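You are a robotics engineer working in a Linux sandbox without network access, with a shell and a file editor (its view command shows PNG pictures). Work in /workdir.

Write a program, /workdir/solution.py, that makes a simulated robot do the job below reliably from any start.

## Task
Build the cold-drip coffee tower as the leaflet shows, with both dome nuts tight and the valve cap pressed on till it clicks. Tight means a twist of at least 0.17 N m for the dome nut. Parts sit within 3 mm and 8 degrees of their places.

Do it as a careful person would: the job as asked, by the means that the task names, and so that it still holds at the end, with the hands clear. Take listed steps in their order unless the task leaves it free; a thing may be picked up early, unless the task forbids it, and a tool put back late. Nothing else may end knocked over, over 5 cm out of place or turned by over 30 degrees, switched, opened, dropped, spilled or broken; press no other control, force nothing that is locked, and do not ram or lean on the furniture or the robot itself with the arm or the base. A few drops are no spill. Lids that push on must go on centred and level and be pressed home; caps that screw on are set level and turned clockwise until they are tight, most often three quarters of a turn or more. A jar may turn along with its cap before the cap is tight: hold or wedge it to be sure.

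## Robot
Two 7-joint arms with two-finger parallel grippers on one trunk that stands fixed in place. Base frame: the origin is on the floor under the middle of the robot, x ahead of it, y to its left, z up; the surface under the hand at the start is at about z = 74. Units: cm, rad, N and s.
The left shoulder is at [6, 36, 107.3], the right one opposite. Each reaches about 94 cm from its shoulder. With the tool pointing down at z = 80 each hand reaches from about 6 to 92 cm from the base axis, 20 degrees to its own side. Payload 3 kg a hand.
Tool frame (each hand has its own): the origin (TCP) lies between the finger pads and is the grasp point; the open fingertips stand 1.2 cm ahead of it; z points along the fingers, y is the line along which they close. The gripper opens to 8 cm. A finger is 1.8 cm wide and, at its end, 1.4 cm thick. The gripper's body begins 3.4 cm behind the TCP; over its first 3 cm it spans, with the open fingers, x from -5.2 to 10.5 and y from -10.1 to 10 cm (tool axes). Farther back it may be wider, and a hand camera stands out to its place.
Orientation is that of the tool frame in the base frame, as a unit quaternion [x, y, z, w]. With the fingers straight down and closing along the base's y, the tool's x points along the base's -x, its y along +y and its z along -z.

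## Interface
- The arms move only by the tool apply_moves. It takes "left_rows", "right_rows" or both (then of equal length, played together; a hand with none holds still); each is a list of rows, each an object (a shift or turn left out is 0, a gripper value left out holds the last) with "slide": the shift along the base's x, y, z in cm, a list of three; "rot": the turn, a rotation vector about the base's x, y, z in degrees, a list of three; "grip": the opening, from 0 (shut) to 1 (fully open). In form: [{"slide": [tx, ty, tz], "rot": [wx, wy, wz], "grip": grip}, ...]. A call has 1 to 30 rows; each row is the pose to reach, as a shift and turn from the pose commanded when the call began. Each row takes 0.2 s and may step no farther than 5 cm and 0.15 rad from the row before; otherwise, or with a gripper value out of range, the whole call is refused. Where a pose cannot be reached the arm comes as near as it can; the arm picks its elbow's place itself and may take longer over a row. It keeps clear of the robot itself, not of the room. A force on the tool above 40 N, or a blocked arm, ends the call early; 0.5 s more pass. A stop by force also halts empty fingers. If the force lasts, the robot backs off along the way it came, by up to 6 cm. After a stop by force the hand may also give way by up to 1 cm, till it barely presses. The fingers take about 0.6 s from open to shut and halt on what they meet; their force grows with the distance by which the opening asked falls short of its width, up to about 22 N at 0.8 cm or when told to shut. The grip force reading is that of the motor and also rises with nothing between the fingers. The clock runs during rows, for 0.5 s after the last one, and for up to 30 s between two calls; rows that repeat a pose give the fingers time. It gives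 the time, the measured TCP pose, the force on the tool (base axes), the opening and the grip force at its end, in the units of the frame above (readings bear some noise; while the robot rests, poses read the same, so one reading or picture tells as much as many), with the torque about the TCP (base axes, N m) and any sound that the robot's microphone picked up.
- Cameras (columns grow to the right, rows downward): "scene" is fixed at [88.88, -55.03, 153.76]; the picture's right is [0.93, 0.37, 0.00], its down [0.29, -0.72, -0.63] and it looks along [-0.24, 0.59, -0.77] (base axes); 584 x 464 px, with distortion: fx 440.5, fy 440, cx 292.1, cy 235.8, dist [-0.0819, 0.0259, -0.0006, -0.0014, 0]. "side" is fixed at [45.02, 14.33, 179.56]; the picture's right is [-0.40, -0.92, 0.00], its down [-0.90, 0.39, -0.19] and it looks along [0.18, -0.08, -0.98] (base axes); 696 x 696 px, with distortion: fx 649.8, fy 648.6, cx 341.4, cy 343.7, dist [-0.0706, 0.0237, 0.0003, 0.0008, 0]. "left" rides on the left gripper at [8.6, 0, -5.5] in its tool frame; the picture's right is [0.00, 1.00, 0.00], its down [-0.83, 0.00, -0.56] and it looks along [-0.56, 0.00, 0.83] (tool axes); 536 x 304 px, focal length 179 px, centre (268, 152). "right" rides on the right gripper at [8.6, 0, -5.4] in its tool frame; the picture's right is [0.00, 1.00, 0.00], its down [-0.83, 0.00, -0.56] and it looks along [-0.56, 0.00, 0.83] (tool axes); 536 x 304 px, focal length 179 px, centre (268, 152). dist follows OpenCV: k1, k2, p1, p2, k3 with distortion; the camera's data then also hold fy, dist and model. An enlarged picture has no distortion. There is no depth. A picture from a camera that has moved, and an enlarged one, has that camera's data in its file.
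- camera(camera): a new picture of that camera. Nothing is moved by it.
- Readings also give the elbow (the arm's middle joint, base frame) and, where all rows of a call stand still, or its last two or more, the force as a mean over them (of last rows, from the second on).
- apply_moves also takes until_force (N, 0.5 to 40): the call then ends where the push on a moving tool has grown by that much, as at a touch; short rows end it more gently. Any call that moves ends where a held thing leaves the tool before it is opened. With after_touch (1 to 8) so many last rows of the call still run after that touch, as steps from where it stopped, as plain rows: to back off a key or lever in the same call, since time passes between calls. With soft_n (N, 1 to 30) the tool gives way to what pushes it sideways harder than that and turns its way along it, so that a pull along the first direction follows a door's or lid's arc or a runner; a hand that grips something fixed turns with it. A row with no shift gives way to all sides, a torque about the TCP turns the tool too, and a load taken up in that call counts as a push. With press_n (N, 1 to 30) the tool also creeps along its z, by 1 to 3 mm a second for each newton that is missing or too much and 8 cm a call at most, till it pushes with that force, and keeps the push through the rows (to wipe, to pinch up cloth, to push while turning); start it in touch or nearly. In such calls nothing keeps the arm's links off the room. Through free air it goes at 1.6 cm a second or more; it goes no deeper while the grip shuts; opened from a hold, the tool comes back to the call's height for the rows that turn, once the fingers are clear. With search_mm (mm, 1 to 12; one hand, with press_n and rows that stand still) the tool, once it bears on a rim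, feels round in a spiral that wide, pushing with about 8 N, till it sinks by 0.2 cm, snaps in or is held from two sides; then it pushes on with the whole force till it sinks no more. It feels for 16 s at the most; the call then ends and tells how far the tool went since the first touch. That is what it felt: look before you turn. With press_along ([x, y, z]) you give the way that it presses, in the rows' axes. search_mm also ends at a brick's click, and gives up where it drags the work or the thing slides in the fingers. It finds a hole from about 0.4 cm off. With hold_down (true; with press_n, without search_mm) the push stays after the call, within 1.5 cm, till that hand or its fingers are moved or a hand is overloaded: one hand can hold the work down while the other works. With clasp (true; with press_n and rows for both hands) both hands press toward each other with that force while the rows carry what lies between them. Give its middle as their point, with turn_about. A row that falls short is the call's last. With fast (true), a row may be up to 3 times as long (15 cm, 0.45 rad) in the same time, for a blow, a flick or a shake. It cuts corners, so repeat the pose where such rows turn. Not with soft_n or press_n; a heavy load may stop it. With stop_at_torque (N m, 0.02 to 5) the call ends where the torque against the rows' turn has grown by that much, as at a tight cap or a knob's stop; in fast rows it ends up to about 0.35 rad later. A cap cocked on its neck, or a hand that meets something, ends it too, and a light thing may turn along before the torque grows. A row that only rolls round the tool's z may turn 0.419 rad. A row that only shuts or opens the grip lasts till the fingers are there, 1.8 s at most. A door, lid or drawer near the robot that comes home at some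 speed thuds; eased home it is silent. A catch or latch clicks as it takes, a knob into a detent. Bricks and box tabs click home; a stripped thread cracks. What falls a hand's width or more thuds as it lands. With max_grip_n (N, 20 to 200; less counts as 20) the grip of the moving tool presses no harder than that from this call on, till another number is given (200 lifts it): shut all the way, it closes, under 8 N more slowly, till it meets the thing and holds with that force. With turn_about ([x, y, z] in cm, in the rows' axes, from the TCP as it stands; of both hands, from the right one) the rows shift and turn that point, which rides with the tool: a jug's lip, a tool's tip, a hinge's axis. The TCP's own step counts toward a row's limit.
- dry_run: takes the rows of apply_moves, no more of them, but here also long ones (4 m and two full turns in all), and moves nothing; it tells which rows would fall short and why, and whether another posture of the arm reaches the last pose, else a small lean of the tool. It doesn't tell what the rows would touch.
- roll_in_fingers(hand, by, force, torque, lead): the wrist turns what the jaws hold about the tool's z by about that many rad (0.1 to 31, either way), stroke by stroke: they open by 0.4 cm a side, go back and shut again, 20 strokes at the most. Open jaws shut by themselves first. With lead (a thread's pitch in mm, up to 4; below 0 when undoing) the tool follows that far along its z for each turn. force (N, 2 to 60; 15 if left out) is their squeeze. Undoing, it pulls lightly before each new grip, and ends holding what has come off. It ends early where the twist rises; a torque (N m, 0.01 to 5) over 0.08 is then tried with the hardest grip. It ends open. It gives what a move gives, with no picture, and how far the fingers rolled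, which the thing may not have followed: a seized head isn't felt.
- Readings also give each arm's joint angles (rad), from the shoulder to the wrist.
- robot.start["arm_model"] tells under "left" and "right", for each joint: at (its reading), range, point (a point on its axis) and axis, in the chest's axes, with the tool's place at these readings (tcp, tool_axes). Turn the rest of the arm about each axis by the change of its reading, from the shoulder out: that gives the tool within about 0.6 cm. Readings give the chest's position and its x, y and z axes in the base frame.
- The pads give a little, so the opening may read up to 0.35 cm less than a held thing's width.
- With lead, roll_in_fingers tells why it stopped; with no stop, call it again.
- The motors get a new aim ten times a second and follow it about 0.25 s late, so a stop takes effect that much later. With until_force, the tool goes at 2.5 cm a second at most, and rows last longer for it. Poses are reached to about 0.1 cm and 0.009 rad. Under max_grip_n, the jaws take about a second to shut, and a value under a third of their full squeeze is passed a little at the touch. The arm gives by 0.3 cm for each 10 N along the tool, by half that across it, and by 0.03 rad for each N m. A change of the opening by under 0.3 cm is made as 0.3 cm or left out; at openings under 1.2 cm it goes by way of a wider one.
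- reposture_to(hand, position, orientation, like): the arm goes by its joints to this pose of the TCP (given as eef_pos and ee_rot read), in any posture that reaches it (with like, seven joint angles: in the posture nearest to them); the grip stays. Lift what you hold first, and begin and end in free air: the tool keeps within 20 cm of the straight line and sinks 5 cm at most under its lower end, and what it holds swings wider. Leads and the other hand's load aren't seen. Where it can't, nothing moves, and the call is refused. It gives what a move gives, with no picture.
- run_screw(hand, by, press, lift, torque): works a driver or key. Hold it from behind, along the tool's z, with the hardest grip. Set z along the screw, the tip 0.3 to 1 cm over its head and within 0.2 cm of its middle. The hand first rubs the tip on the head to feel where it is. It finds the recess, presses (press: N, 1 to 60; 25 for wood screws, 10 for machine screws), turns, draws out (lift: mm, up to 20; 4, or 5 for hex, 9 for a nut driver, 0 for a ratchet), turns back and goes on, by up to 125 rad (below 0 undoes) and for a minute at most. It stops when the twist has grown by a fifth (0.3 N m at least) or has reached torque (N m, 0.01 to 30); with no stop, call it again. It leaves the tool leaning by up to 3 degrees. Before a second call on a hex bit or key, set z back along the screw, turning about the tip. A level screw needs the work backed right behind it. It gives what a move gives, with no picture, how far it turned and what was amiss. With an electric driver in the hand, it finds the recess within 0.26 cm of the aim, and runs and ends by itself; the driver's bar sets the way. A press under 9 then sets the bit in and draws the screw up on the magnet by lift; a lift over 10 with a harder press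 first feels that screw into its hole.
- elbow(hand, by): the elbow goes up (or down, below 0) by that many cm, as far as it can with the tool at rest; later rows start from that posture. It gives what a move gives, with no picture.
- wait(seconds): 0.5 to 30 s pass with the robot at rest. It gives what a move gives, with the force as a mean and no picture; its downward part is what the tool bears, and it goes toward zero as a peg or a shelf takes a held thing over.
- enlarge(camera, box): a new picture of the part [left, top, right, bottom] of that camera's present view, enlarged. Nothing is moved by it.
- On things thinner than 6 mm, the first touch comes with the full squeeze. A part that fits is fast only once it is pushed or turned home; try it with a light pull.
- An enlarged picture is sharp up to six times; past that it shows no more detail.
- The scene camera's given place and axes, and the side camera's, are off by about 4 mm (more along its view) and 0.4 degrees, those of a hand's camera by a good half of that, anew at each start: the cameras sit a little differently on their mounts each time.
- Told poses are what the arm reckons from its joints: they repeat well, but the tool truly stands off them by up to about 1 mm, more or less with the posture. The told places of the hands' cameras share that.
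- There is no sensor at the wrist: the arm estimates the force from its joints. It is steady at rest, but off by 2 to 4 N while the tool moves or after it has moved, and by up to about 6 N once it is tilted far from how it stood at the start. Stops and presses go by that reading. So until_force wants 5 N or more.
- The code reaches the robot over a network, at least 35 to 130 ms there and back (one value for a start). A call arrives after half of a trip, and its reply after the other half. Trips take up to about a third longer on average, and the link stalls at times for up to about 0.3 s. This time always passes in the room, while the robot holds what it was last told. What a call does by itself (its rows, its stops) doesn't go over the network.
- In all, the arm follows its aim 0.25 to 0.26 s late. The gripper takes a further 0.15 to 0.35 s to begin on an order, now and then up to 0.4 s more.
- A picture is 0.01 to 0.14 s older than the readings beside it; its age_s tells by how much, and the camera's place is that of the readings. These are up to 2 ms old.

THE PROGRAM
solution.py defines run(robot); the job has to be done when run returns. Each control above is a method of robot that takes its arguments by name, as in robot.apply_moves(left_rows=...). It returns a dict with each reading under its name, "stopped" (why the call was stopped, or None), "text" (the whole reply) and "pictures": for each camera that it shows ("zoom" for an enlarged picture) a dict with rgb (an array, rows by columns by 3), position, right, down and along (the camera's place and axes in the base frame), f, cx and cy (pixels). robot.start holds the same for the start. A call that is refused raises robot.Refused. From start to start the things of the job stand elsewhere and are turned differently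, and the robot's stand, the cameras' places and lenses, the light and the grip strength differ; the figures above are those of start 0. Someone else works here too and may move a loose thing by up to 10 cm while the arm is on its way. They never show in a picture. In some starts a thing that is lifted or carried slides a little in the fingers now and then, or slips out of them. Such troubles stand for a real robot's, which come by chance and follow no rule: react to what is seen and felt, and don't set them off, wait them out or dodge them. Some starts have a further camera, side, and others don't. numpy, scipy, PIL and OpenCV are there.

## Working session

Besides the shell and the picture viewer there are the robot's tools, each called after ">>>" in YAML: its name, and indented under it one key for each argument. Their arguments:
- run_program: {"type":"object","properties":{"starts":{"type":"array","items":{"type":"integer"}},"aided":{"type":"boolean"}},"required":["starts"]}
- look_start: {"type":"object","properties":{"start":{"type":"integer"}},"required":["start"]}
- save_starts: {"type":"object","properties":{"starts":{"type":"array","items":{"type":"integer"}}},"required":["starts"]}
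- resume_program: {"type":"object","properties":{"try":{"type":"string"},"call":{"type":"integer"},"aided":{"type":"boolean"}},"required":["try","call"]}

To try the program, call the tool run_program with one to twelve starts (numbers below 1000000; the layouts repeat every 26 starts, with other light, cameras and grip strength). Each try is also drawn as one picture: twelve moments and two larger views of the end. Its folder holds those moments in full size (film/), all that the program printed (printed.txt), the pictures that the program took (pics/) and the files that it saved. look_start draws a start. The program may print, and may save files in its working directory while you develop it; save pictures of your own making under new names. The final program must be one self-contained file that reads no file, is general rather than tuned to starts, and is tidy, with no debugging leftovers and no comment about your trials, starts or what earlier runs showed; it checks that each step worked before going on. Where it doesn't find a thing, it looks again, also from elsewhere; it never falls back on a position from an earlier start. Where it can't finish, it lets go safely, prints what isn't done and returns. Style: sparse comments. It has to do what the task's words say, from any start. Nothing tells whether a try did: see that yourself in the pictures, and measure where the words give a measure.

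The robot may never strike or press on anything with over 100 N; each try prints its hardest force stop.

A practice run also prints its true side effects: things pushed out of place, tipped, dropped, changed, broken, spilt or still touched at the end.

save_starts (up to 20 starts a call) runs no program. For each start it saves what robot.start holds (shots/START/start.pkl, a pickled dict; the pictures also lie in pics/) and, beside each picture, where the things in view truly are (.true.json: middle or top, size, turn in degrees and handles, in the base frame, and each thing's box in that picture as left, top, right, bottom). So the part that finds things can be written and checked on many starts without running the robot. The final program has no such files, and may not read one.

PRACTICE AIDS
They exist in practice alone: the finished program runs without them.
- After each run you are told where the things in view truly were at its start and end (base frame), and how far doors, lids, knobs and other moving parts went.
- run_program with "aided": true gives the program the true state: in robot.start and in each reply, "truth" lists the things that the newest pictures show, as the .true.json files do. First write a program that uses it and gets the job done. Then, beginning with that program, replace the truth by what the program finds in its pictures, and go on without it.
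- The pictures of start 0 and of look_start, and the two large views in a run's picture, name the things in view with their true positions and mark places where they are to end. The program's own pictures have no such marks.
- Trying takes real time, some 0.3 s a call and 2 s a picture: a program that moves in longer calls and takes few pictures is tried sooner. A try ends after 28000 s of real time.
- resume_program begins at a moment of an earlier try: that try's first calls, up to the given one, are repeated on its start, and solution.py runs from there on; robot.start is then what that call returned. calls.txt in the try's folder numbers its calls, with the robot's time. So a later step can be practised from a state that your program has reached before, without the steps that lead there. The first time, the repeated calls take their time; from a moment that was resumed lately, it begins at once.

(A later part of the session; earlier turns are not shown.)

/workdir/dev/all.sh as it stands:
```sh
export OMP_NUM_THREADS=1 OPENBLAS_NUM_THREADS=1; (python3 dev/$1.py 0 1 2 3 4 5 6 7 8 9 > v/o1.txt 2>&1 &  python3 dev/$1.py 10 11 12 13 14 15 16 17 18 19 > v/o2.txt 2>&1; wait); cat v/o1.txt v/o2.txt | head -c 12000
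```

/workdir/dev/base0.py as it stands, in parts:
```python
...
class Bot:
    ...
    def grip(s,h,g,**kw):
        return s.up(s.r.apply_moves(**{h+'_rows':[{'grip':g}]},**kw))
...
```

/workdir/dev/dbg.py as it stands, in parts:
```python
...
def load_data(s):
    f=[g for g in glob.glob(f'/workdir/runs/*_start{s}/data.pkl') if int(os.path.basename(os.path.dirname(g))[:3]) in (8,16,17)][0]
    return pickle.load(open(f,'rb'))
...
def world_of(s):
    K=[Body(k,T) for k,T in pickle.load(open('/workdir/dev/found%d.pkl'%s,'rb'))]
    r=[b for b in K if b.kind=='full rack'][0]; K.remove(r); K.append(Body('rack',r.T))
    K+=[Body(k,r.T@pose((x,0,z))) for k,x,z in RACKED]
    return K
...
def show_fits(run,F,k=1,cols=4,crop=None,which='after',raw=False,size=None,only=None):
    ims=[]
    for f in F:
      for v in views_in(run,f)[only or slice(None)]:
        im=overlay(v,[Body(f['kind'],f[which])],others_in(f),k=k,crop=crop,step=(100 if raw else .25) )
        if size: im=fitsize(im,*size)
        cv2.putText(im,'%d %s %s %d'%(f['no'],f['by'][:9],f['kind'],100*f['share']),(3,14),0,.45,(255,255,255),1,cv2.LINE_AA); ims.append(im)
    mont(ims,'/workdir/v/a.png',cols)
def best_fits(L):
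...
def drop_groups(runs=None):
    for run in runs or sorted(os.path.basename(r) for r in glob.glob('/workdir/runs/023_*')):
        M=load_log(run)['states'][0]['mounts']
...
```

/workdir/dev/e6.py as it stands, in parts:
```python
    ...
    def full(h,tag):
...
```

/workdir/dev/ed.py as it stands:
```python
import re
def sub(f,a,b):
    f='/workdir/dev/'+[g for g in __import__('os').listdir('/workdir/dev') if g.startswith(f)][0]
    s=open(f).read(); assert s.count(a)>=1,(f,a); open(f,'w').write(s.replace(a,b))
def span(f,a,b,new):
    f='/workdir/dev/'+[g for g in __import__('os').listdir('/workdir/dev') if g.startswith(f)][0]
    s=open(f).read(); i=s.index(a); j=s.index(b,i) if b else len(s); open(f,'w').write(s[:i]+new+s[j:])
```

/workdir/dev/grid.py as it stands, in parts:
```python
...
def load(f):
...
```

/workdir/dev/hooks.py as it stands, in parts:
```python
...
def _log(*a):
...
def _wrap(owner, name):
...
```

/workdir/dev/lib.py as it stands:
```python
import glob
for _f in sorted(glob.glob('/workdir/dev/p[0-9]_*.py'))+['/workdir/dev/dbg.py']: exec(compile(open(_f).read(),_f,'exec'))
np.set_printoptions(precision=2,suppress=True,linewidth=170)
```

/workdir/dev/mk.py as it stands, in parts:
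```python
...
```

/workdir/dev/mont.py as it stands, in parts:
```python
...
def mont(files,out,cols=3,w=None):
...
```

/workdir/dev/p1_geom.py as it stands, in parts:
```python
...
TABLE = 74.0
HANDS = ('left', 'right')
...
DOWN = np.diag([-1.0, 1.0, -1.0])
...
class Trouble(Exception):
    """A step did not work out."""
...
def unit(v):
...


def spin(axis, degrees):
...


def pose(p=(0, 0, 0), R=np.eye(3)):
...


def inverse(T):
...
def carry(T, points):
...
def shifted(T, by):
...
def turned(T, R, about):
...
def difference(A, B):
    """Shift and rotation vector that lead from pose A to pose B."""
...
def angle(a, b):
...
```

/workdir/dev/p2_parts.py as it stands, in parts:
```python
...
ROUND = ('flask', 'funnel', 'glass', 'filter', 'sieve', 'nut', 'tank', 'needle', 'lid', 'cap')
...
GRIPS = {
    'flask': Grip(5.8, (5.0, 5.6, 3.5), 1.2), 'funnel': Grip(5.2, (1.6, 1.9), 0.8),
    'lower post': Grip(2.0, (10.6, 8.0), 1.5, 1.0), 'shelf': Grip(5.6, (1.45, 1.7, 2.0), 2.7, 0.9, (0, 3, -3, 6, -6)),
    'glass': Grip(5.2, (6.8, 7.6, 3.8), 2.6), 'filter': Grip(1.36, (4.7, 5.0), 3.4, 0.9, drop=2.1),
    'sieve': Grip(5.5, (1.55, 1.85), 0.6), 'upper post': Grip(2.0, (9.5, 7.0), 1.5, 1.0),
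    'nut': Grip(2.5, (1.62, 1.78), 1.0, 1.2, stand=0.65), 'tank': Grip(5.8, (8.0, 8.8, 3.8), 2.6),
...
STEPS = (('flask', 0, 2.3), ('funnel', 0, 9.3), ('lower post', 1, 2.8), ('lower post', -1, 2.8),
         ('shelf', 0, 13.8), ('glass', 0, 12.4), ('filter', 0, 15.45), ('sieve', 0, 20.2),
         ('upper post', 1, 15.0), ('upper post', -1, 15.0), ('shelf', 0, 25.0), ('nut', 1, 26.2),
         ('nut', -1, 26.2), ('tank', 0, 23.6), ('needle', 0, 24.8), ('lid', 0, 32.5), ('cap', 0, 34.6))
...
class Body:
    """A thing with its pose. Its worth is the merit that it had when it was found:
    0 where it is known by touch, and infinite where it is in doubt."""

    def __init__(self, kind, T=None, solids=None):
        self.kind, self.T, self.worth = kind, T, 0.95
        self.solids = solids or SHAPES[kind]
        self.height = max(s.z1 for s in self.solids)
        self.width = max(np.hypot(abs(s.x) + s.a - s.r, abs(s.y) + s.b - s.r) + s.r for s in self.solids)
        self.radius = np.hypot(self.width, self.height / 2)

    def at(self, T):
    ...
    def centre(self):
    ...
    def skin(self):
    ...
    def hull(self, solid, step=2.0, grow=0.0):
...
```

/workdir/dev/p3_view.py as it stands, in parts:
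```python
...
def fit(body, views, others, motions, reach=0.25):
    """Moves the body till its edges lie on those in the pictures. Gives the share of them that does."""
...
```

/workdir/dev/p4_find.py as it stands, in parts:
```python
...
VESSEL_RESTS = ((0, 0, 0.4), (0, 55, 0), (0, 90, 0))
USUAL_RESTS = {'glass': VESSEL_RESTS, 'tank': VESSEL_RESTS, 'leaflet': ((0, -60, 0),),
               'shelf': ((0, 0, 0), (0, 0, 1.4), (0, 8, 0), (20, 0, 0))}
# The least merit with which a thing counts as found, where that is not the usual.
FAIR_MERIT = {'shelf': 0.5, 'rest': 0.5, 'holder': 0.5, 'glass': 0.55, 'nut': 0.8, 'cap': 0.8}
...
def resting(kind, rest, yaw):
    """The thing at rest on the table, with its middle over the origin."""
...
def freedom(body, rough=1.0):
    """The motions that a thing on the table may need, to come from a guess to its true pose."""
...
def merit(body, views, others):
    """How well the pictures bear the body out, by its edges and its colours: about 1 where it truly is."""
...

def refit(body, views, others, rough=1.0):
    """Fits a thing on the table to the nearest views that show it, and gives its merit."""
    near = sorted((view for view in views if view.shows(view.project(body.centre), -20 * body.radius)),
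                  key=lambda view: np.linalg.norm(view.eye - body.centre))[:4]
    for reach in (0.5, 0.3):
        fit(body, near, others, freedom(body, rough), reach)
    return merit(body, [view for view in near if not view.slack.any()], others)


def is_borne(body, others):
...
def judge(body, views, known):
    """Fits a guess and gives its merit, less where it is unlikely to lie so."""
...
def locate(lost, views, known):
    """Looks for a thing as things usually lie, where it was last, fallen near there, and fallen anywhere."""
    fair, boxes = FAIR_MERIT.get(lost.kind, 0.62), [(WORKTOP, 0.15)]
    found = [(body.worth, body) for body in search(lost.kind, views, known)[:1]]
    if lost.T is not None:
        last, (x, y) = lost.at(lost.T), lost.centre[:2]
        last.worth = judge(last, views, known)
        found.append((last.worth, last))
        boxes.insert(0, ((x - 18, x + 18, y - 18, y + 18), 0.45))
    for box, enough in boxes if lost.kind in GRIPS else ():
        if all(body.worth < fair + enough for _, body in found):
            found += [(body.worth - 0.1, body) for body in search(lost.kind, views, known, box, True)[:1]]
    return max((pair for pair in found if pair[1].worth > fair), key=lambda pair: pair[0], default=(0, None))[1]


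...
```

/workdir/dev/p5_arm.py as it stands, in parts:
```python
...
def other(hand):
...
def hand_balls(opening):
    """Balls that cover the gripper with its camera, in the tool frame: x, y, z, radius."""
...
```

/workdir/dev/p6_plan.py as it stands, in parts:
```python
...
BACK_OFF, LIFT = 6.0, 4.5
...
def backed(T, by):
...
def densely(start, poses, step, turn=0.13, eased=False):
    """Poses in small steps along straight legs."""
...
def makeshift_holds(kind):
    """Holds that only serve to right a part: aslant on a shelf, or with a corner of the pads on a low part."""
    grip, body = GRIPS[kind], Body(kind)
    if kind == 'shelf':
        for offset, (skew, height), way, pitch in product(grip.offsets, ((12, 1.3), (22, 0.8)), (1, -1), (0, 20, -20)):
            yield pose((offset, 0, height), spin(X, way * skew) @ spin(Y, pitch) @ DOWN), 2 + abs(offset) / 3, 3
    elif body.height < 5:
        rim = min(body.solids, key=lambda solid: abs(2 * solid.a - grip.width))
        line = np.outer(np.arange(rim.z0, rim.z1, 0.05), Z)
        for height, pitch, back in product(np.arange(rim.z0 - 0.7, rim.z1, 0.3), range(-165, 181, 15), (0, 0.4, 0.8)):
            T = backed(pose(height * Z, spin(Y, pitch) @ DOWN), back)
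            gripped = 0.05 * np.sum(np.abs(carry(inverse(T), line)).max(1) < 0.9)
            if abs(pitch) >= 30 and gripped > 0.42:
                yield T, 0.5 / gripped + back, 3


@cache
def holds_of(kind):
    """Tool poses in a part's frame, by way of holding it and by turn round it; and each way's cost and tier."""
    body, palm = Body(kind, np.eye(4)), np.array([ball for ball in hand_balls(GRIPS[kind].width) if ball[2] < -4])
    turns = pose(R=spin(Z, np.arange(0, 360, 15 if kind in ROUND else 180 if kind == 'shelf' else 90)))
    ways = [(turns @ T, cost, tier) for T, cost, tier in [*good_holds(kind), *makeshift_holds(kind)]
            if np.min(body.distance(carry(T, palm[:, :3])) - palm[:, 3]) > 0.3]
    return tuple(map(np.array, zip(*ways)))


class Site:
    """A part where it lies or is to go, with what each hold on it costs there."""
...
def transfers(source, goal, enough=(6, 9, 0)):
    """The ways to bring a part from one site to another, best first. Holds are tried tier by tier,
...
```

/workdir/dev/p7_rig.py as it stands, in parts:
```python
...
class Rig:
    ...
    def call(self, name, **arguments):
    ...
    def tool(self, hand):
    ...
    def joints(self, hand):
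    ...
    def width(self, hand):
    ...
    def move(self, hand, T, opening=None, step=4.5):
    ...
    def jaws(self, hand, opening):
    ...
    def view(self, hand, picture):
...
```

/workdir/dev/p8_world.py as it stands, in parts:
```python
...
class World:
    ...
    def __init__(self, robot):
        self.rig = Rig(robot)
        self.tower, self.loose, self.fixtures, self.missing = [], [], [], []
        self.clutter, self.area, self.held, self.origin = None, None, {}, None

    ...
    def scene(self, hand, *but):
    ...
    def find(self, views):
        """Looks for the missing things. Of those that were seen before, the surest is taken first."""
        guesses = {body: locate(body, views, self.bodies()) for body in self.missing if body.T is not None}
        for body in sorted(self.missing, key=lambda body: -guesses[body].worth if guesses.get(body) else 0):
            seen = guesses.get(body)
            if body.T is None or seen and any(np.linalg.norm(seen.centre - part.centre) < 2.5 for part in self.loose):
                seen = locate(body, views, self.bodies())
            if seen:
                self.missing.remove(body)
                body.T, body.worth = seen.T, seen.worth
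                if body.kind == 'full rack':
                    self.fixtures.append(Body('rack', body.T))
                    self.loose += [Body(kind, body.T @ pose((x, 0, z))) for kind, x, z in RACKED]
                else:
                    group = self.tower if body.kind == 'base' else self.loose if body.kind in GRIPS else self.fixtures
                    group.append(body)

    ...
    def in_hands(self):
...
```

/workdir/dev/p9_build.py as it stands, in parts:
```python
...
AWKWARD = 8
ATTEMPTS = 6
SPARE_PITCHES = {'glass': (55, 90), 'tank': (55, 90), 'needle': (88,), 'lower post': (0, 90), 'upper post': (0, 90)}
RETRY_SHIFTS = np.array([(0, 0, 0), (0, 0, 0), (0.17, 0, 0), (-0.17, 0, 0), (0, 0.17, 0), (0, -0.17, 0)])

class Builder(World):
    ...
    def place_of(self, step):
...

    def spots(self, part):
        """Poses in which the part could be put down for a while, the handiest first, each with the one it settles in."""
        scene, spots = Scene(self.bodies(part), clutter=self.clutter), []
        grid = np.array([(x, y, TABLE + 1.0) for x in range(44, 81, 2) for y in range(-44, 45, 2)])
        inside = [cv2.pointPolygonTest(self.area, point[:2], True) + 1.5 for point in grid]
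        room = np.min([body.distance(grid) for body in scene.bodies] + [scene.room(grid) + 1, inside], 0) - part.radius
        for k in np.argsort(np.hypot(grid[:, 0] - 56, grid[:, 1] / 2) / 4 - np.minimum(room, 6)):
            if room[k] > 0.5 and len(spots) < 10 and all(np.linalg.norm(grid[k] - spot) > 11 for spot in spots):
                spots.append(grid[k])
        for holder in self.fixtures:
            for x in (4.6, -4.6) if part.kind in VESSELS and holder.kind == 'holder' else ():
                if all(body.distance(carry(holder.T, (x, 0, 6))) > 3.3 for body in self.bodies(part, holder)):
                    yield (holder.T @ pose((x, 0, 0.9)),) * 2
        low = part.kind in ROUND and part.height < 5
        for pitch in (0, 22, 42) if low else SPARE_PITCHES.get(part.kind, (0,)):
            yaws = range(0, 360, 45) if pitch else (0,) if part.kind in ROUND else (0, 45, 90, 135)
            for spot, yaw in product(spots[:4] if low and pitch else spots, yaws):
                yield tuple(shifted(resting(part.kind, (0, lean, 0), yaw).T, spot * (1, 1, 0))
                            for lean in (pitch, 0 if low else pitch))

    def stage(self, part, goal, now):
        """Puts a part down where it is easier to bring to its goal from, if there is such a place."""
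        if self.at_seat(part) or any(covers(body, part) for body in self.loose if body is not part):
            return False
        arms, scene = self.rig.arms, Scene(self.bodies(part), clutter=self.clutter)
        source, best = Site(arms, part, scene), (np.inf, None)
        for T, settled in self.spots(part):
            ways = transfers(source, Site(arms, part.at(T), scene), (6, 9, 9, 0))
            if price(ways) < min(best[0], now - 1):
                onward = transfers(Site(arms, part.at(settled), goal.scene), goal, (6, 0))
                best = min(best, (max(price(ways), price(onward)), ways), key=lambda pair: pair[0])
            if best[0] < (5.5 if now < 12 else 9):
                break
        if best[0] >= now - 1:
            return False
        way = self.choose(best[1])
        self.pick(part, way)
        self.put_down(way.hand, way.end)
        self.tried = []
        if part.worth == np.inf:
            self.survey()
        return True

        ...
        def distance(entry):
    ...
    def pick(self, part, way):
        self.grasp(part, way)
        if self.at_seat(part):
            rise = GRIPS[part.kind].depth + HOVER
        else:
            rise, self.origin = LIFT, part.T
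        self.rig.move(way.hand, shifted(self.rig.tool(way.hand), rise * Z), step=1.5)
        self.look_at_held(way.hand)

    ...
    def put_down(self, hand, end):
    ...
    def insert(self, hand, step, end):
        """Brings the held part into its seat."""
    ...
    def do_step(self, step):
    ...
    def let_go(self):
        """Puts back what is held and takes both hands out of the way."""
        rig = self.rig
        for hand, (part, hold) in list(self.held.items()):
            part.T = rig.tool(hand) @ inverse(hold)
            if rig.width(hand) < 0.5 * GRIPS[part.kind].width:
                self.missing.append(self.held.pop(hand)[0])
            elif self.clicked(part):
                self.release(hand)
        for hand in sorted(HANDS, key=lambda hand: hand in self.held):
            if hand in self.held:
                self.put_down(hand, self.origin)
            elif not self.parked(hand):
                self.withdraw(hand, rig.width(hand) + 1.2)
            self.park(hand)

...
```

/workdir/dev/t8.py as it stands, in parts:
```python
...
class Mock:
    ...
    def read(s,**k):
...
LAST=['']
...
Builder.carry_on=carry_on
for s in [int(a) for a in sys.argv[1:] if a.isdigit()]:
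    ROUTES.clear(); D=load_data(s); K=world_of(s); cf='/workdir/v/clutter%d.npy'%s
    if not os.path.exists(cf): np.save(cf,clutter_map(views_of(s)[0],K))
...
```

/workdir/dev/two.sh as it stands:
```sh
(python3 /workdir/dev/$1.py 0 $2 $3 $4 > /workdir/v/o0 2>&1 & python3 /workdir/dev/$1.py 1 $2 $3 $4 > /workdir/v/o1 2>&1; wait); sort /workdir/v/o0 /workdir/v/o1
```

```bash
cd /workdir && python3 - <<'E'
exec(open('/workdir/dev/ed.py').read())
sub('p2','''    """A thing with its pose. Its worth is the merit that it had when it was found:
    0 where it is known by touch, and infinite where it is in doubt."""''','''    """A thing with its pose, and the pose from which it was last picked up. Its worth is the merit
    that it had when it was found: 0 where it is known by touch, and infinite where it is in doubt."""''')
sub('p2',"self.kind, self.T, self.worth = kind, T, 0.95","self.kind, self.T, self.origin, self.worth = kind, T, T, 0.95")
sub('p4',"""        last, (x, y) = lost.at(lost.T), lost.centre[:2]
        last.worth = judge(last, views, known)
        found.append((last.worth, last))
""","""        for body in (lost.at(lost.T), lost.at(lost.origin)):
            body.worth = judge(body, views, known)
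            found.append((body.worth, body))
        x, y = lost.centre[:2]
""")
sub('p4',"""USUAL_RESTS = {'glass': VESSEL_RESTS, 'tank': VESSEL_RESTS, 'leaflet': ((0, -60, 0),),
               'shelf'""","""POST_RESTS = ((0, 0, 0), (0, 0, 1.0), (0, 0, 2.8))
USUAL_RESTS = {'glass': VESSEL_RESTS, 'tank': VESSEL_RESTS, 'lower post': POST_RESTS, 'upper post': POST_RESTS,
               'leaflet': ((0, -60, 0),), 'shelf'""")
sub('p8',"self.clutter, self.area, self.held, self.origin = None, None, {}, None","self.clutter, self.area, self.held = None, None, {}")
sub('p8',"body.T, body.worth = seen.T, seen.worth","body.T, body.origin, body.worth = seen.T, seen.T, seen.worth")
sub('p9',"rise, self.origin = LIFT, part.T","rise, part.origin = LIFT, part.T")
sub('p9',"self.put_down(hand, self.origin)","self.put_down(hand, self.held[hand][0].origin)")
E
cat > dev/t13.py <<'E'
"""locate() against the reference poses, one part missing at a time; t13.py half [kinds]"""
exec(open('/workdir/dev/lib.py').read())
R=[r for r in pickle.load(open('/workdir/v/ref%s.pkl'%sys.argv[1],'rb')) if r[5]>.5]
kinds=sys.argv[2].split(',') if len(sys.argv)>2 and sys.argv[2]!='all' else None
def apart(a,b):
    if a.kind=='shelf': return np.linalg.norm(a.centre-b.centre), max(min(x,180-x) for x in (angle(a.T[:3,0],b.T[:3,0]),angle(a.T[:3,2],b.T[:3,2])))
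    return np.linalg.norm(a.centre-b.centre), angle(a.T[:3,2],b.T[:3,2])
for run,n,g,V in drop_groups(sorted({r[0] for r in R})):
    G=[r for r in R if r[:2]==(run,n)]
    E=[r for r in G if (not kinds or any(k in r[2] for k in kinds)) and (angle(r[3][:3,2],Z)>3 or r[3][2,3]>74.6 or 'post' in r[2] or 'every' in sys.argv)]
    if not E: continue
    V=V()
    for _,_,kind,T,K,m,_ in E:
        b=Body(kind,T); K=[Body(*k) for k in K]
        K+=[o for o in (Body(r[2],r[3]) for r in G) if all(np.linalg.norm(o.centre-k.centre)>1 for k in K+[b])]
        lost=Body(kind,pose((b.centre+(5,-4,0))*(1,1,0)+80*Z)); t0=time.time()
        F=locate(lost,V,K); e,a=apart(b,F) if F else (9,9)
        print(kind,run[9:],n,'t%d'%angle(T[:3,2],Z),'|','ok %.2f'%F.worth if e<.4 and a<(6 if b.height>4 else 16) else 'BAD %.2f/%.2f e%.1f a%d'%(F.worth if F else 0,m,e,a),'| %.0f'%(time.time()-t0),flush=True)
E
export OMP_NUM_THREADS=1 OPENBLAS_NUM_THREADS=1; sh dev/all.sh t8 | cut -c1-330
```

```text
0 tower 17 sim 1013 real 24 nut r c6.2 lean 20/20 | t35 | t110 | nut l c3.2 lean 0/0 | t170 | t25
1 tower 17 sim 1046 real 25 glass l c7.6 lean 33/75 | nut r c6.1 lean 20/20 | t60 | t80 | nut r c6.7 lean 0/0 | t95 | t170
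2 tower 17 sim 1005 real 25 nut r c3.7 lean 0/0 | t80 | t170 | nut r c4.8 lean 0/0 | t170 | t70
3 tower 17 sim 1003 real 24 nut r c4.1 lean 10/9 | t170 | t140 | nut r c7.3 lean 10/9 | t170 | t75
4 tower 17 sim 989 real 25 nut r c3.4 lean 0/0 | t170 | t60 | nut l c6.2 lean 20/20 | t125 | t105
5 tower 17 sim 1018 real 23 nut r c3.6 lean 0/0 | t70 | t170 | nut l c5.8 lean 10/10 | t170 | t40
6 tower 17 sim 1046 real 26 tank l c6.2 lean 14/50 STAGE | nut l c6.6 lean 10/10 | t85 | t100 | nut l c6.3 lean 20/20 | t80 | t105
7 tower 17 sim 1071 real 22 tank l c5.8 lean 30/30 STAGE | nut r c3.5 lean 0/0 | t60 | t170 | nut l c6.1 lean 20/19 | t85 | t40
8 tower 17 sim 1083 real 342 nut r c3.2 lean 0/0 | t140 | t170 | nut r c9.2 lean 10/10 | t75 | t70
9 tower 17 sim 984 real 20 nut r c3.3 lean 0/0 | t170 | t140 | nut l c3.3 lean 0/0 | t170 | t30
10 tower 17 sim 1016 real 26 nut l c3.2 lean 0/0 | t100 | t170 | nut l c3.3 lean 0/0 | t135 | t170
11 tower 17 sim 1013 real 26 nut r c5.7 lean 10/9 | t65 | t105 | nut l c3.3 lean 0/0 | t170 | t150
12 tower 17 sim 1092 real 24 sieve l c3.1 lean 10/10 STAGE | tank l c8.2 lean 14/50 STAGE | nut r c3.5 lean 0/0 | t85 | t170 | nut l c3.1 lean 0/0 | t170 | t40
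13 tower 17 sim 1035 real 22 nut r c3.2 lean 0/0 | t95 | t170 | nut l c5.2 lean 10/10 | t75 | t70 | cap l c7.5 lean 30/30
14 tower 17 sim 1014 real 21 cap r c3.2 lean 10/10 STAGE | nut r c2.8 lean 0/0 | t55 | t170 | nut l c4.9 lean 10/10 | t80 | t65
15 tower 17 sim 999 real 20 nut r c3.9 lean 0/0 | t140 | t165 | nut r c6.1 lean 0/0 | t120 | t170
16 tower 17 sim 1110 real 28 glass l c5.5 lean 13/50 STAGE | sieve r c7.0 lean 30/30 | nut l c6.8 lean 0/0 | t170 | t85 | nut l c5.8 lean 20/20 | t150 | t170
17 tower 17 sim 1112 real 28 tank l c7.6 lean 33/33 STAGE | shelf r c8.1 lean 19/20 | nut l c6.2 lean 0/0 | t170 | t85 | nut l c4.4 lean 10/10 | t125 | t35 | tank l c3.7 lean 21/20 STAGE
18 tower 17 sim 1051 real 22 cap r c2.4 lean 10/10 STAGE | nut r c2.8 lean 0/0 | t55 | t170 | nut r c6.3 lean 0/0 | t170 | t65
19 tower 17 sim 1116 real 23 glass l c5.3 lean 0/35 STAGE | lid l c7.6 lean 30/30 STAGE | cap r c8.7 lean 50/28 STAGE | nut r c4.2 lean 10/10 | t50 | t120 | nut r c6.4 lean 0/0 | t105 | t170
```

```bash
cd /workdir && python3 - <<'E'
exec(open('/workdir/dev/ed.py').read())
sub('p9','''    def spots(self, part):
        """Poses in which the part could be put down for a while, the handiest first, each with the one it settles in."""''','''    def spots(self, part, leaning):
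        """Poses in which the part could be put down for a while, the handiest first, each with the pose
        that it settles in: a low part that is let go leaning rights itself."""''')
sub('p9',"low = part.kind in ROUND and part.height < 5\n","low = leaning and part.kind in ROUND and part.height < 5\n")
sub('p9',"""        source, best = Site(arms, part, scene), (np.inf, None)
        for T, settled in self.spots(part):
            ways = transfers(source, Site(arms, part.at(T), scene), (6, 9, 9, 0))""","""        source, best, stuck = Site(arms, part, scene), (np.inf, None), now > 1.5 * AWKWARD
        for T, settled in self.spots(part, stuck):
            ways = transfers(source, Site(arms, part.at(T), scene), (6, 9, 9, 0)[:3 + stuck])""")
sub('p9',"if best[0] < (5.5 if now < 12 else 9):","if best[0] < (9 if stuck else 5.5):")
s=open('/workdir/dev/t8.py').read(); i=s.index("for s in [int(a)")
open('/workdir/dev/mock.py','w').write(s[:i]); open('/workdir/dev/t8.py','w').write("exec(open('/workdir/dev/mock.py').read())\n"+s[i:])
E
cat > dev/t14.py <<'E'
"""planning from the fallen reference poses; t14.py half [kinds]"""
exec(open('/workdir/dev/mock.py').read())
R=[r for r in pickle.load(open('/workdir/v/ref%s.pkl'%sys.argv[1],'rb')) if r[5]>.5]
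kinds=sys.argv[2].split(',') if len(sys.argv)>2 and sys.argv[2]!='all' else None
_pd=Builder.put_down
def pd(self,hand,end):
    part=self.held[hand][0]; _pd(self,hand,end); part.worth=.9
    if part.height<5 and part.kind in ROUND:
        self.rig.robot.notes.append('tilt%d'%angle(end[:3,2],Z)); part.T=shifted(resting(part.kind,(0,0,0),0).T,part.centre*(1,1,0))
Builder.put_down=pd
for run,n,kind,T,K,m,_ in R:
    if kinds and not any(k in kind for k in kinds): continue
    if not (angle(T[:3,2],Z)>3 or T[2,3]>74.6 or 'post' in kind): continue
    s=int(run[9:]); D=load_data(s); K0=world_of(s); M=Mock(D); B=M.b=Builder(M); t=time.time()
    step=[k for k,st in enumerate(STEPS) if st[0]==kind][-1]
    B.tower=[K0[0]]; B.tower+=[B.place_of(k) for k in range(step)]; B.fixtures=[b for b in K0[1:] if b.kind not in GRIPS]
    later=[st[0] for st in STEPS[step+1:]]; part=Body(kind,T)
    B.loose=[b for b in (Body(*k) for k in K) if b.kind in later and b.kind!=kind]+[part]
    B.clutter=np.load('/workdir/v/clutter%d.npy'%s); B.area=cv2.convexHull(np.float32(np.vstack([b.skin() for b in K0 if b.kind!='leaflet'])[:,:2]))
    for h in HANDS: M.q[h]=M.A[h].home_joints.copy()
    B.rig.now.update(M.read()); res='ok '
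    try: B.do_step(step)
    except Trouble: res='BAD '+LAST[0][:70]
    except Exception: res='BUG '+traceback.format_exc()[-500:]
    print(kind,s,n,'t%d'%angle(T[:3,2],Z),part.at(T).centre.round(0),res,'%.0fs'%(time.time()-t),' | '.join(x.replace(kind,'') for x in M.notes if x!='R' and not x[1:].isdigit()),flush=True)
E
export OMP_NUM_THREADS=1 OPENBLAS_NUM_THREADS=1; timeout 570 sh dev/two.sh t14 all > /dev/null; cat v/o0 v/o1 | grep -c ' ok '; cat v/o0 v/o1 | sort | grep -v ' ok  [0-9]s $' | cut -c1-170
```

```text
65
filter 10 0 t110 [ 52. -10.  76.] ok  3s  l c6.7 lean 20/49 STAGE | tilt42
filter 10 1 t110 [ 52. -10.  76.] ok  2s  l c8.8 lean 20/68 STAGE | tilt22
filter 10 2 t110 [ 52. -10.  76.] ok  1s  r c8.7 lean 20/68 STAGE | tilt22
filter 2 0 t111 [53.  9. 75.] BAD no way is found to bring the filter to its place <module>>do_step 15s tank l c0.4 lean 0/0 STAGE | lid l c0.9 lean 0/0 STAGE | tilt0 | l
filter 5 0 t61 [60. -6. 77.] BAD no way is found to bring the filter to its place <module>>do_step 5s 
funnel 1 1 t178 [67. -2. 75.] BAD no way is found to bring the funnel to its place <module>>do_step 22s filter l c0.3 lean 0/0 STAGE | tilt0 | nut l c1.5 lean 0/0 STAGE |
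funnel 5 1 t121 [65. 26. 77.] BAD no way is found to bring the funnel to its place <module>>do_step 17s filter l c8.1 lean 13/60 STAGE | tilt0 | filter l c0.3 lean 0/0 ST
glass 0 1 t90 [76. 13. 76.] ok  2s  l c3.6 lean 15/20 STAGE
glass 1 1 t89 [67. 16. 77.] ok  3s  l c7.2 lean 20/75
glass 13 1 t89 [68.  3. 76.] BAD no way is found to bring the glass to its place <module>>do_step 13s lid r c0.9 lean 0/0 STAGE | tilt0 | lid r c0.9 lean 0/0 STAGE | tilt
glass 2 1 t89 [57. 20. 77.] ok  3s  l c2.7 lean 14/24 STAGE
glass 4 1 t88 [77.  5. 77.] ok  1s  l c4.2 lean 20/20 STAGE
glass 5 1 t86 [55.  7. 77.] ok  2s  r c5.3 lean 31/20 STAGE
lower post 0 2 t85 [ 71. -15.  76.] ok  0s  r c7.8 lean 11/75
lower post 1 1 t81 [ 82. -17.  76.] BAD no way is found to bring the lower post to its place <module>>do_step 21s cap r c1.6 lean 0/0 STAGE | tilt0 | filter r c0.3 lean 0
lower post 1 2 t82 [ 81. -17.  76.] ok  1s  r c12.2 lean 6/82
lower post 1 2 t92 [ 79. -25.  76.] BAD no way is found to bring the lower post to its place <module>>do_step 12s cap r c2.5 lean 10/10 STAGE | tilt0 | filter r c0.3 lean
lower post 10 0 t101 [ 79. -22.  76.] BAD no way is found to bring the lower post to its place <module>>do_step 18s upper post r c1.9 lean 10/10 STAGE | filter l c6.6 lea
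lower post 10 1 t98 [ 81. -23.  76.] ok  3s  r c3.6 lean 7/15 STAGE |  l c2.2 lean 0/0 STAGE |  l c7.3 lean 15/75
lower post 13 0 t89 [ 74. -19.  75.] ok  1s  r c8.8 lean 14/75
lower post 4 2 t96 [ 69. -19.  76.] BAD no way is found to bring the lower post to its place <module>>do_step 11s upper post r c0.9 lean 10/10 STAGE | tank r c5.2 lean 15
lower post 5 2 t89 [ 66. -17.  75.] ok  1s  r c7.6 lean 14/75
lower post 5 2 t89 [ 79. -12.  75.] BAD no way is found to bring the lower post to its place <module>>do_step 12s filter l c9.0 lean 13/75 STAGE | tilt0 | tank l c0.8 lea
lower post 7 0 t88 [61. -7. 75.] BAD no way is found to bring the lower post to its place <module>>do_step 11s cap r c1.6 lean 0/0 STAGE | tilt0 | nut l c1.6 lean 0/0 STA
lower post 7 2 t88 [61. -8. 75.] BAD no way is found to bring the lower post to its place <module>>do_step 8s cap l c1.6 lean 0/0 STAGE | tilt0 | nut r c2.0 lean 12/0 STA
lower post 7 2 t89 [ 76. -22.  75.] BAD no way is found to bring the lower post to its place <module>>do_step 9s upper post r c3.7 lean 14/15 STAGE | nut r c2.0 lean 12/0
needle 1 1 t90 [ 78. -26.  75.] BAD no way is found to bring the needle to its place <module>>do_step 1s cap r c2.3 lean 10/10 STAGE | tilt0
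needle 10 1 t89 [ 54. -39.  75.] ok  4s  r c5.7 lean 7/6 STAGE |  r c8.1 lean 13/75
needle 13 1 t101 [ 60. -31.  76.] BAD no way is found to bring the needle to its place <module>>do_step 1s 
needle 2 1 t91 [ 67. -28.  75.] ok  4s  r c4.3 lean 1/2 STAGE |  r c8.1 lean 13/75
needle 4 1 t89 [ 71. -13.  75.] BAD no way is found to bring the needle to its place <module>>do_step 0s 
needle 5 1 t90 [ 61. -21.  75.] ok  4s  r c3.1 lean 0/2 STAGE |  l c8.2 lean 12/75
needle 7 1 t89 [ 76. -29.  75.] ok  4s  r c6.2 lean 0/2 STAGE |  r c8.1 lean 13/75
needle 7 2 t89 [ 73. -31.  75.] BAD no way is found to bring the needle to its place <module>>do_step 1s 
nut 0 0 t89 [48. -2. 75.] ok  4s  l c7.0 lean 14/53 STAGE | tilt22 |  l c3.2 lean 0/0
nut 0 1 t89 [49. -6. 75.] ok  4s  l c5.3 lean 0/48 STAGE | tilt42 |  l c3.2 lean 0/0
nut 7 2 t12 [65. -9. 78.] ok  2s  l c5.9 lean 24/20
shelf 0 0 t90 [ 55. -17.  77.] BAD no way is found to bring the shelf to its place <module>>do_step 5s nut l c1.6 lean 0/0 STAGE | tilt0
shelf 2 1 t178 [ 40. -26.  74.] BAD no way is found to bring the shelf to its place <module>>do_step 18s nut r c3.1 lean 0/0 STAGE | tilt0
shelf 7 2 t11 [ 65. -10.  76.] ok  3s nut l c2.0 lean 12/0 STAGE | tilt0
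tank 0 1 t92 [56. 42. 77.] ok  1s  l c7.1 lean 62/30
tank 1 1 t90 [64. 35. 77.] ok  1s  l c7.1 lean 21/75
tank 13 2 t89 [ 79. -11.  77.] ok  5s  l c7.0 lean 33/33 STAGE |  l c7.3 lean 21/75
tank 4 1 t89 [79. -5. 77.] BAD no way is found to bring the tank to its place <module>>do_step 1s 
upper post 0 1 t96 [ 85. -27.  75.] ok  1s  r c6.6 lean 8/15 STAGE |  l c7.6 lean 14/75
upper post 0 2 t84 [77. -7. 76.] BAD no way is found to bring the upper post to its place <module>>do_step 1s 
upper post 1 2 t103 [ 80. -22.  77.] ok  3s  r c4.8 lean 15/0 STAGE |  r c7.3 lean 15/75
upper post 10 1 t89 [ 80. -34.  75.] BAD no way is found to bring the upper post to its place <module>>do_step 4s 
upper post 10 2 t98 [ 73. -16.  76.] BAD no way is found to bring the upper post to its place <module>>do_step 2s 
upper post 13 2 t77 [ 74. -23.  76.] BAD no way is found to bring the upper post to its place <module>>do_step 7s shelf r c4.1 lean 0/0 STAGE | tank r c4.9 lean 21/32 STA
upper post 4 2 t98 [ 66. -16.  77.] ok  3s  r c3.3 lean 8/0 STAGE |  r c7.4 lean 15/75
upper post 5 1 t97 [ 81. -34.  75.] ok  4s  r c4.0 lean 7/15 STAGE |  r c2.2 lean 0/0 STAGE |  r c7.4 lean 14/75
upper post 5 2 t89 [ 74. -15.  75.] BAD no way is found to bring the upper post to its place <module>>do_step 1s 
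upper post 7 2 t90 [ 82. -14.  75.] BAD no way is found to bring the upper post to its place <module>>do_step 2s 
```

```bash
cd /workdir && cat > dev/t15.py <<'E'
exec(open('/workdir/dev/lib.py').read())
bad=[l.split(' [')[0] for l in open('/workdir/v/t14.out') if ' BAD' in l]
R=sum((pickle.load(open('/workdir/v/ref%d.pkl'%k,'rb')) for k in (0,1)),[])
ims=[]
for run,n,kind,T,K,m,_ in R:
    s=int(run[9:]); name='%s %d %d t%d'%(kind,s,n,angle(T[:3,2],Z))
    if m<=.5 or name not in bad: continue
    K0=world_of(s); step=[k for k,st in enumerate(STEPS) if st[0]==kind][-1]; later=[st[0] for st in STEPS[step+1:]]; part=Body(kind,T)
    O=[b for b in K0 if b.kind not in GRIPS]+[b for b in (Body(*k) for k in K) if b.kind in later and b.kind!=kind]
    im=np.full((200,200,3),255,np.uint8); c=part.centre
    for b in sorted(O,key=lambda b:b.centre[2])+[part]:
        for so in b.solids:
            if b.kind=='leaflet' and not so.tone: continue
            P=b.hull(so); uv=np.int32(100-5*(P[:,1::-1]-c[1::-1])); h=int(np.clip((P[:,2].max()-74)*14,0,200))
            cv2.fillConvexPoly(im,cv2.convexHull(uv),(0,0,255) if b is part else (220-h,220-h,220-h) if b.kind in GRIPS else (230-h,200-h//2,160-h//2))
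    cv2.putText(im,name,(2,12),0,.4,(0,0,0),1,cv2.LINE_AA); cv2.rectangle(im,(0,0),(199,199),(0,0,0)); ims.append(im)
mont(ims,'/workdir/v/a.png',6)
E
cat v/o0 v/o1 > v/t14.out; python3 dev/t15.py
```

```text
(no output)
```

View /workdir/v/a.png

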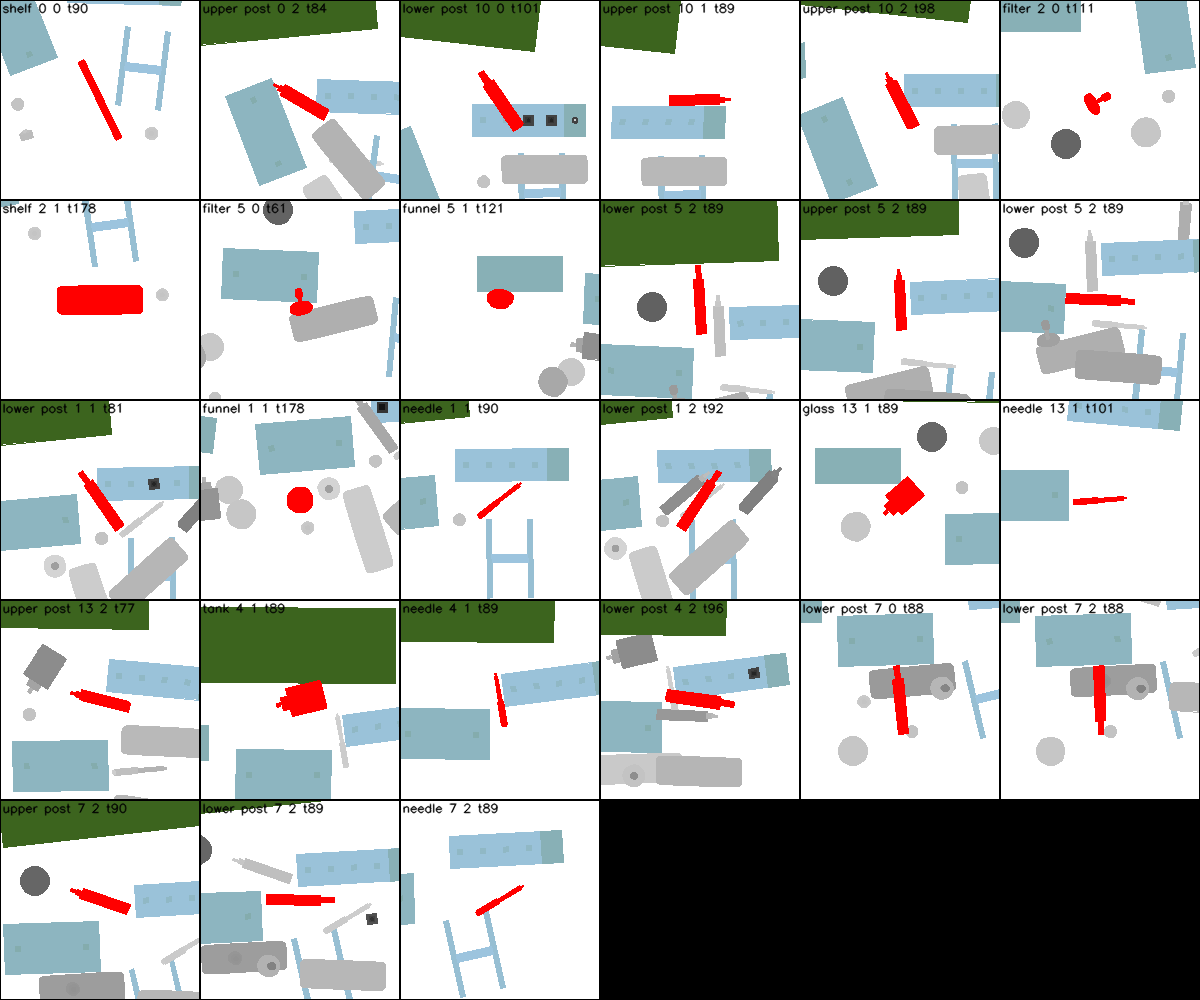

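```bash
cd /workdir && python3 - <<'E'
exec(open('/workdir/dev/ed.py').read())
span('p6','    elif body.height < 5:','@cache\ndef holds_of','''    else:
        rim = min(body.solids, key=lambda solid: abs(2 * solid.a - grip.width))
        line = np.outer(np.arange(rim.z0, rim.z1, 0.05), Z)
        heights = np.arange(rim.z0 - 0.7, rim.z1 + 0.3, 0.3 if body.height < 5 else 0.9)
        for height, pitch, back in product(heights, range(-165, 181, 15), (0, 0.4, 0.8)):
            T = backed(pose(height * Z, spin(Y, pitch) @ DOWN), back)
            gripped = 0.05 * np.sum(np.abs(carry(inverse(T), line)).max(1) < 0.9)
            if abs(pitch) >= 30 and gripped > 0.42:
                yield backed(T, 0.4 * ('post' in kind)), 0.6 / gripped + back + abs(height - body.height / 2) / 8, 3


''')
sub('p6','aslant on a shelf, or with a corner of the pads on a low part."""','aslant on a shelf, or wherever the pads get a purchase."""')
sub('t14',"B.loose=[b for b in (Body(*k) for k in K) if b.kind in later and b.kind!=kind]+[part]","B.loose=[b for b in K0 if b.kind in later and b.kind!=kind and part.distance(b.skin()).min()>-.2 and b.distance(part.skin()).min()>-.2]+[part]")
sub('t14',"    s=int(run[9:]);","    if 'bad' in sys.argv and not any(l.startswith('%s %s %d t%d '%(kind,run[9:],n,angle(T[:3,2],Z))) and ' BAD' in l for l in open('/workdir/v/t14.out')): continue\n    s=int(run[9:]);")
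sub('t14',"LAST[0][:70]","LAST[0][:12]")
E
export OMP_NUM_THREADS=1 OPENBLAS_NUM_THREADS=1; timeout 570 sh dev/two.sh t14 all bad > /dev/null; cat v/o0 v/o1 | sort | cut -c1-150
```

```text
filter 2 0 t111 [53.  9. 75.] BAD no way is fo 15s tank l c0.4 lean 0/0 STAGE | lid r c0.9 lean 0/0 STAGE | tilt0 | lid r c0.9 lean 0/0 STAGE | tilt0
filter 5 0 t61 [60. -6. 77.] BAD no way is fo 16s nut l c1.6 lean 0/0 STAGE | tilt0 | nut r c1.6 lean 0/0 STAGE | tilt0 | nut l c1.6 lean 0/0 STAGE | 
funnel 1 1 t178 [67. -2. 75.] BAD no way is fo 19s shelf l c4.8 lean 0/0 STAGE | shelf l c1.7 lean 0/0 STAGE | shelf r c1.7 lean 0/0 STAGE
funnel 5 1 t121 [65. 26. 77.] BAD no way is fo 16s glass l c0.3 lean 0/0 STAGE | glass l c0.3 lean 0/0 STAGE | glass l c0.3 lean 0/0 STAGE
glass 13 1 t89 [68.  3. 76.] BAD no way is fo 13s cap r c2.4 lean 10/10 STAGE | tilt0 | tank l c2.0 lean 20/20 STAGE
lower post 1 1 t81 [ 82. -17.  76.] ok  1s  r c8.6 lean 9/75 STAGE
lower post 1 2 t92 [ 79. -25.  76.] ok  2s  r c3.2 lean 12/15 STAGE |  l c7.7 lean 14/75
lower post 10 0 t101 [ 79. -22.  76.] ok  3s  r c5.4 lean 20/15 STAGE |  l c2.4 lean 0/0 STAGE |  l c7.3 lean 15/75
lower post 4 2 t96 [ 69. -19.  76.] BAD no way is fo 11s upper post r c0.4 lean 0/0 STAGE
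lower post 5 2 t89 [ 66. -17.  75.] ok  0s  r c7.6 lean 14/75
lower post 5 2 t89 [ 79. -12.  75.] ok  1s  r c5.1 lean 15/15 STAGE |  l c7.6 lean 15/75
lower post 7 0 t88 [61. -7. 75.] ok  3s  l c3.0 lean 3/0 STAGE |  l c2.1 lean 0/0 STAGE |  r c7.6 lean 15/75
lower post 7 2 t88 [61. -8. 75.] ok  1s  r c7.4 lean 13/75
lower post 7 2 t89 [ 76. -22.  75.] ok  2s  r c3.5 lean 1/0 STAGE |  l c2.1 lean 0/0 STAGE |  r c7.6 lean 15/75
needle 1 1 t90 [ 78. -26.  75.] ok  3s  r c6.7 lean 0/2 STAGE |  l c8.2 lean 12/75
needle 13 1 t101 [ 60. -31.  76.] BAD no way is fo 1s 
needle 4 1 t89 [ 71. -13.  75.] BAD no way is fo 1s 
needle 7 2 t89 [ 73. -31.  75.] ok  3s  r c7.2 lean 0/2 STAGE |  l c8.1 lean 13/75
shelf 0 0 t90 [ 55. -17.  77.] BAD no way is fo 9s nut l c1.6 lean 0/0 STAGE | tilt0
shelf 2 1 t178 [ 40. -26.  74.] BAD no way is fo 18s nut r c3.1 lean 0/0 STAGE | tilt0
tank 4 1 t89 [79. -5. 77.] BAD no way is fo 1s 
upper post 0 2 t84 [77. -7. 76.] ok  2s  r c5.3 lean 23/15 STAGE |  l c7.6 lean 15/75
upper post 10 1 t89 [ 80. -34.  75.] BAD no way is fo 12s needle r c7.8 lean 75/13 STAGE
upper post 10 2 t98 [ 73. -16.  76.] ok  5s  r c8.8 lean 39/45 STAGE |  l c7.5 lean 15/75
upper post 13 2 t77 [ 74. -23.  76.] ok  6s  r c3.9 lean 13/0 STAGE |  l c8.2 lean 14/75
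upper post 5 2 t89 [ 74. -15.  75.] ok  6s  r c3.7 lean 14/15 STAGE |  r c2.2 lean 0/0 STAGE |  r c7.4 lean 14/75
upper post 7 2 t90 [ 82. -14.  75.] ok  5s  r c3.8 lean 14/15 STAGE |  l c3.3 lean 0/0 STAGE |  r c7.3 lean 14/75
```

```bash
cd /workdir && python3 - <<'E'
exec(open('/workdir/dev/ed.py').read())
sub('p4',"# The least merit","""# The pitches at which round and long parts can lie on the bare table.
LYING = {'glass': (55, 90), 'tank': (55, 90), 'needle': (88,), 'filter': (0, 112), 'lower post': (0, 90), 'upper post': (0, 90)}
# The least merit""")
sub('p4','''def refit(''','''def grounded(body, others):
    """The pose of a tilted part, laid on the table where it nearly lies so and touches nothing else."""
    T, tilt = body.T, angle(body.T[:3, 2], Z)
    if body.kind == 'shelf':
        T = turned(T, spin(T[:3, 0], 180 * (tilt > 90)), body.centre)
    elif tilt > 0.01 and body.kind in GRIPS:
        pitch = min(LYING.get(body.kind, (0, 90, 180)), key=lambda pitch: abs(pitch - tilt))
        points = body.skin()
        if abs(pitch - tilt) < 14 and points[:, 2].min() < TABLE + 0.7 and all(
                other.distance(points).min() > 0.3 for other in others):
            T = turned(T, spin(unit(np.cross(Z, T[:3, 2])), pitch - tilt), body.centre)
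            roll = np.degrees(np.arctan2(T[2, 1], T[2, 0])) * (pitch == 90)
            T = shifted(T @ pose(R=spin(Z, (roll + 45) % 90 - 45)), -Z)
    return shifted(T, max(TABLE - body.at(T).skin()[:, 2].min(), 0) * Z * (body.kind in GRIPS))


def refit(''')
sub('p4',"""        fit(body, near, others, freedom(body, rough), reach)
    return merit(body, [view for view in near if not view.slack.any()], others)""","""        fit(body, near, others, freedom(body, rough), reach)
    worth = merit(body, [view for view in near if not view.slack.any()], others)
    body.T = grounded(body, others)
    return worth""")
sub('p9',"SPARE_PITCHES = {'glass': (55, 90), 'tank': (55, 90), 'needle': (88,), 'lower post': (0, 90), 'upper post': (0, 90)}\n","")
sub('p9',"        for pitch in (0, 22, 42) if low else SPARE_PITCHES.get(part.kind, (0,)):","        for pitch in (0, 22, 42) if low else LYING.get(part.kind, (0,)) if part.height > 8 else (0,):")
sub('t14',"part=Body(kind,T)","part=Body(kind,T); T=part.T=grounded(part,[Body(*k) for k in K])")
sub('t14',"if 'bad' in sys.argv and not any(l.startswith('%s %s %d t%d '%(kind,run[9:],n,angle(T[:3,2],Z)))","if 'bad' in sys.argv and not any(l.startswith('%s %s %d t%d '%(kind,run[9:],n,angle(T[:3,2],Z)))")
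E
cat > dev/x_slip.py <<'E'

_SLIPS = {}
@_wrap(World, 'travel')
def _(old, self, hand, goal, opening=None):
    step = len(self.tower) - 1; rig = self.rig
    if 'dice' not in _SLIPS and hand in self.held:
        _SLIPS['dice'] = np.random.default_rng(int(self.tower[0].T[0, 3] * 1e5))
        p = np.array([1, 1, 3, 3, 1.5, 2, 2, 1, 3, 3, 1.5, 1, 1, 2, 3, 1, 1.]); _SLIPS['at'] = set(_SLIPS['dice'].choice(17, 6, False, p / p.sum()).tolist()); _log('SLIPS', sorted(_SLIPS['at']))
    if hand in self.held and step in _SLIPS['at'] and _sys._getframe(2).f_code.co_name != 'put_down':
        _SLIPS['at'].remove(step); part = self.held[hand][0]
        balls = np.vstack([hand_balls(rig.width(hand)), np.insert(part.at(inverse(self.held[hand][1])).skin(), 3, 0, 1)])
        route = rig.arms[hand].route(rig.joints(hand), rig.tool(hand), goal, self.scene(hand), balls)
        path = densely(rig.tool(hand), route, 4.5, eased=True)[:int(_SLIPS['dice'].integers(5, 9))]
        rows = [{'slide': s.tolist(), 'rot': np.degrees(t).tolist(), **({'grip': min((GRIPS[part.kind].width + 1) / 8, 1)} if k >= len(path) - 3 else {})} for k, (s, t) in enumerate(zip(*difference(rig.tool(hand), path)))]
        rig.call('apply_moves', **{hand + '_rows': rows}); _log('DROP', part.kind, part.origin[:3, 3], self.in_hands()[0].centre)
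        rig.move(hand, backed(rig.tool(hand), 2)); rig.jaws(hand, 0)
        raise Trouble('injected slip')
    return old(self, hand, goal, opening)
E
export OMP_NUM_THREADS=1 OPENBLAS_NUM_THREADS=1; timeout 570 sh dev/two.sh t14 filter,needle,shelf bad > /dev/null; cat v/o0 v/o1 | sort | cut -c1-150; python3 dev/mk.py x=slip troubles=16
```

```text
filter 2 0 t111 [53.  9. 75.] ok  2s  l c10.9 lean 21/48 STAGE | tilt42
filter 5 0 t61 [60. -6. 77.] BAD no way is fo 17s nut l c1.6 lean 0/0 STAGE | tilt0 | nut r c1.6 lean 0/0 STAGE | tilt0 | nut l c1.6 lean 0/0 STAGE | 
needle 1 1 t90 [ 78. -26.  75.] ok  3s  r c6.7 lean 0/2 STAGE |  l c8.2 lean 12/75
needle 13 1 t88 [ 60. -31.  75.] ok  4s  r c8.0 lean 17/17 STAGE |  l c8.2 lean 13/75
needle 4 1 t89 [ 71. -13.  75.] BAD no way is fo 1s 
needle 7 2 t88 [ 73. -31.  75.] ok  4s  r c7.5 lean 2/2 STAGE |  l c8.1 lean 13/75
shelf 0 0 t89 [ 55. -17.  78.] BAD no way is fo 9s nut l c1.6 lean 0/0 STAGE | tilt0
shelf 2 1 t1 [ 40. -26.  75.] ok  1s 
```

```bash
cd /workdir && python3 - <<'E'
exec(open('/workdir/dev/ed.py').read())
sub('p4',"* (pitch == 90)","* (pitch == 90 and body.kind not in ROUND)")
E
python3 dev/mk.py x=slip troubles=16
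```

```text
(no output)
```

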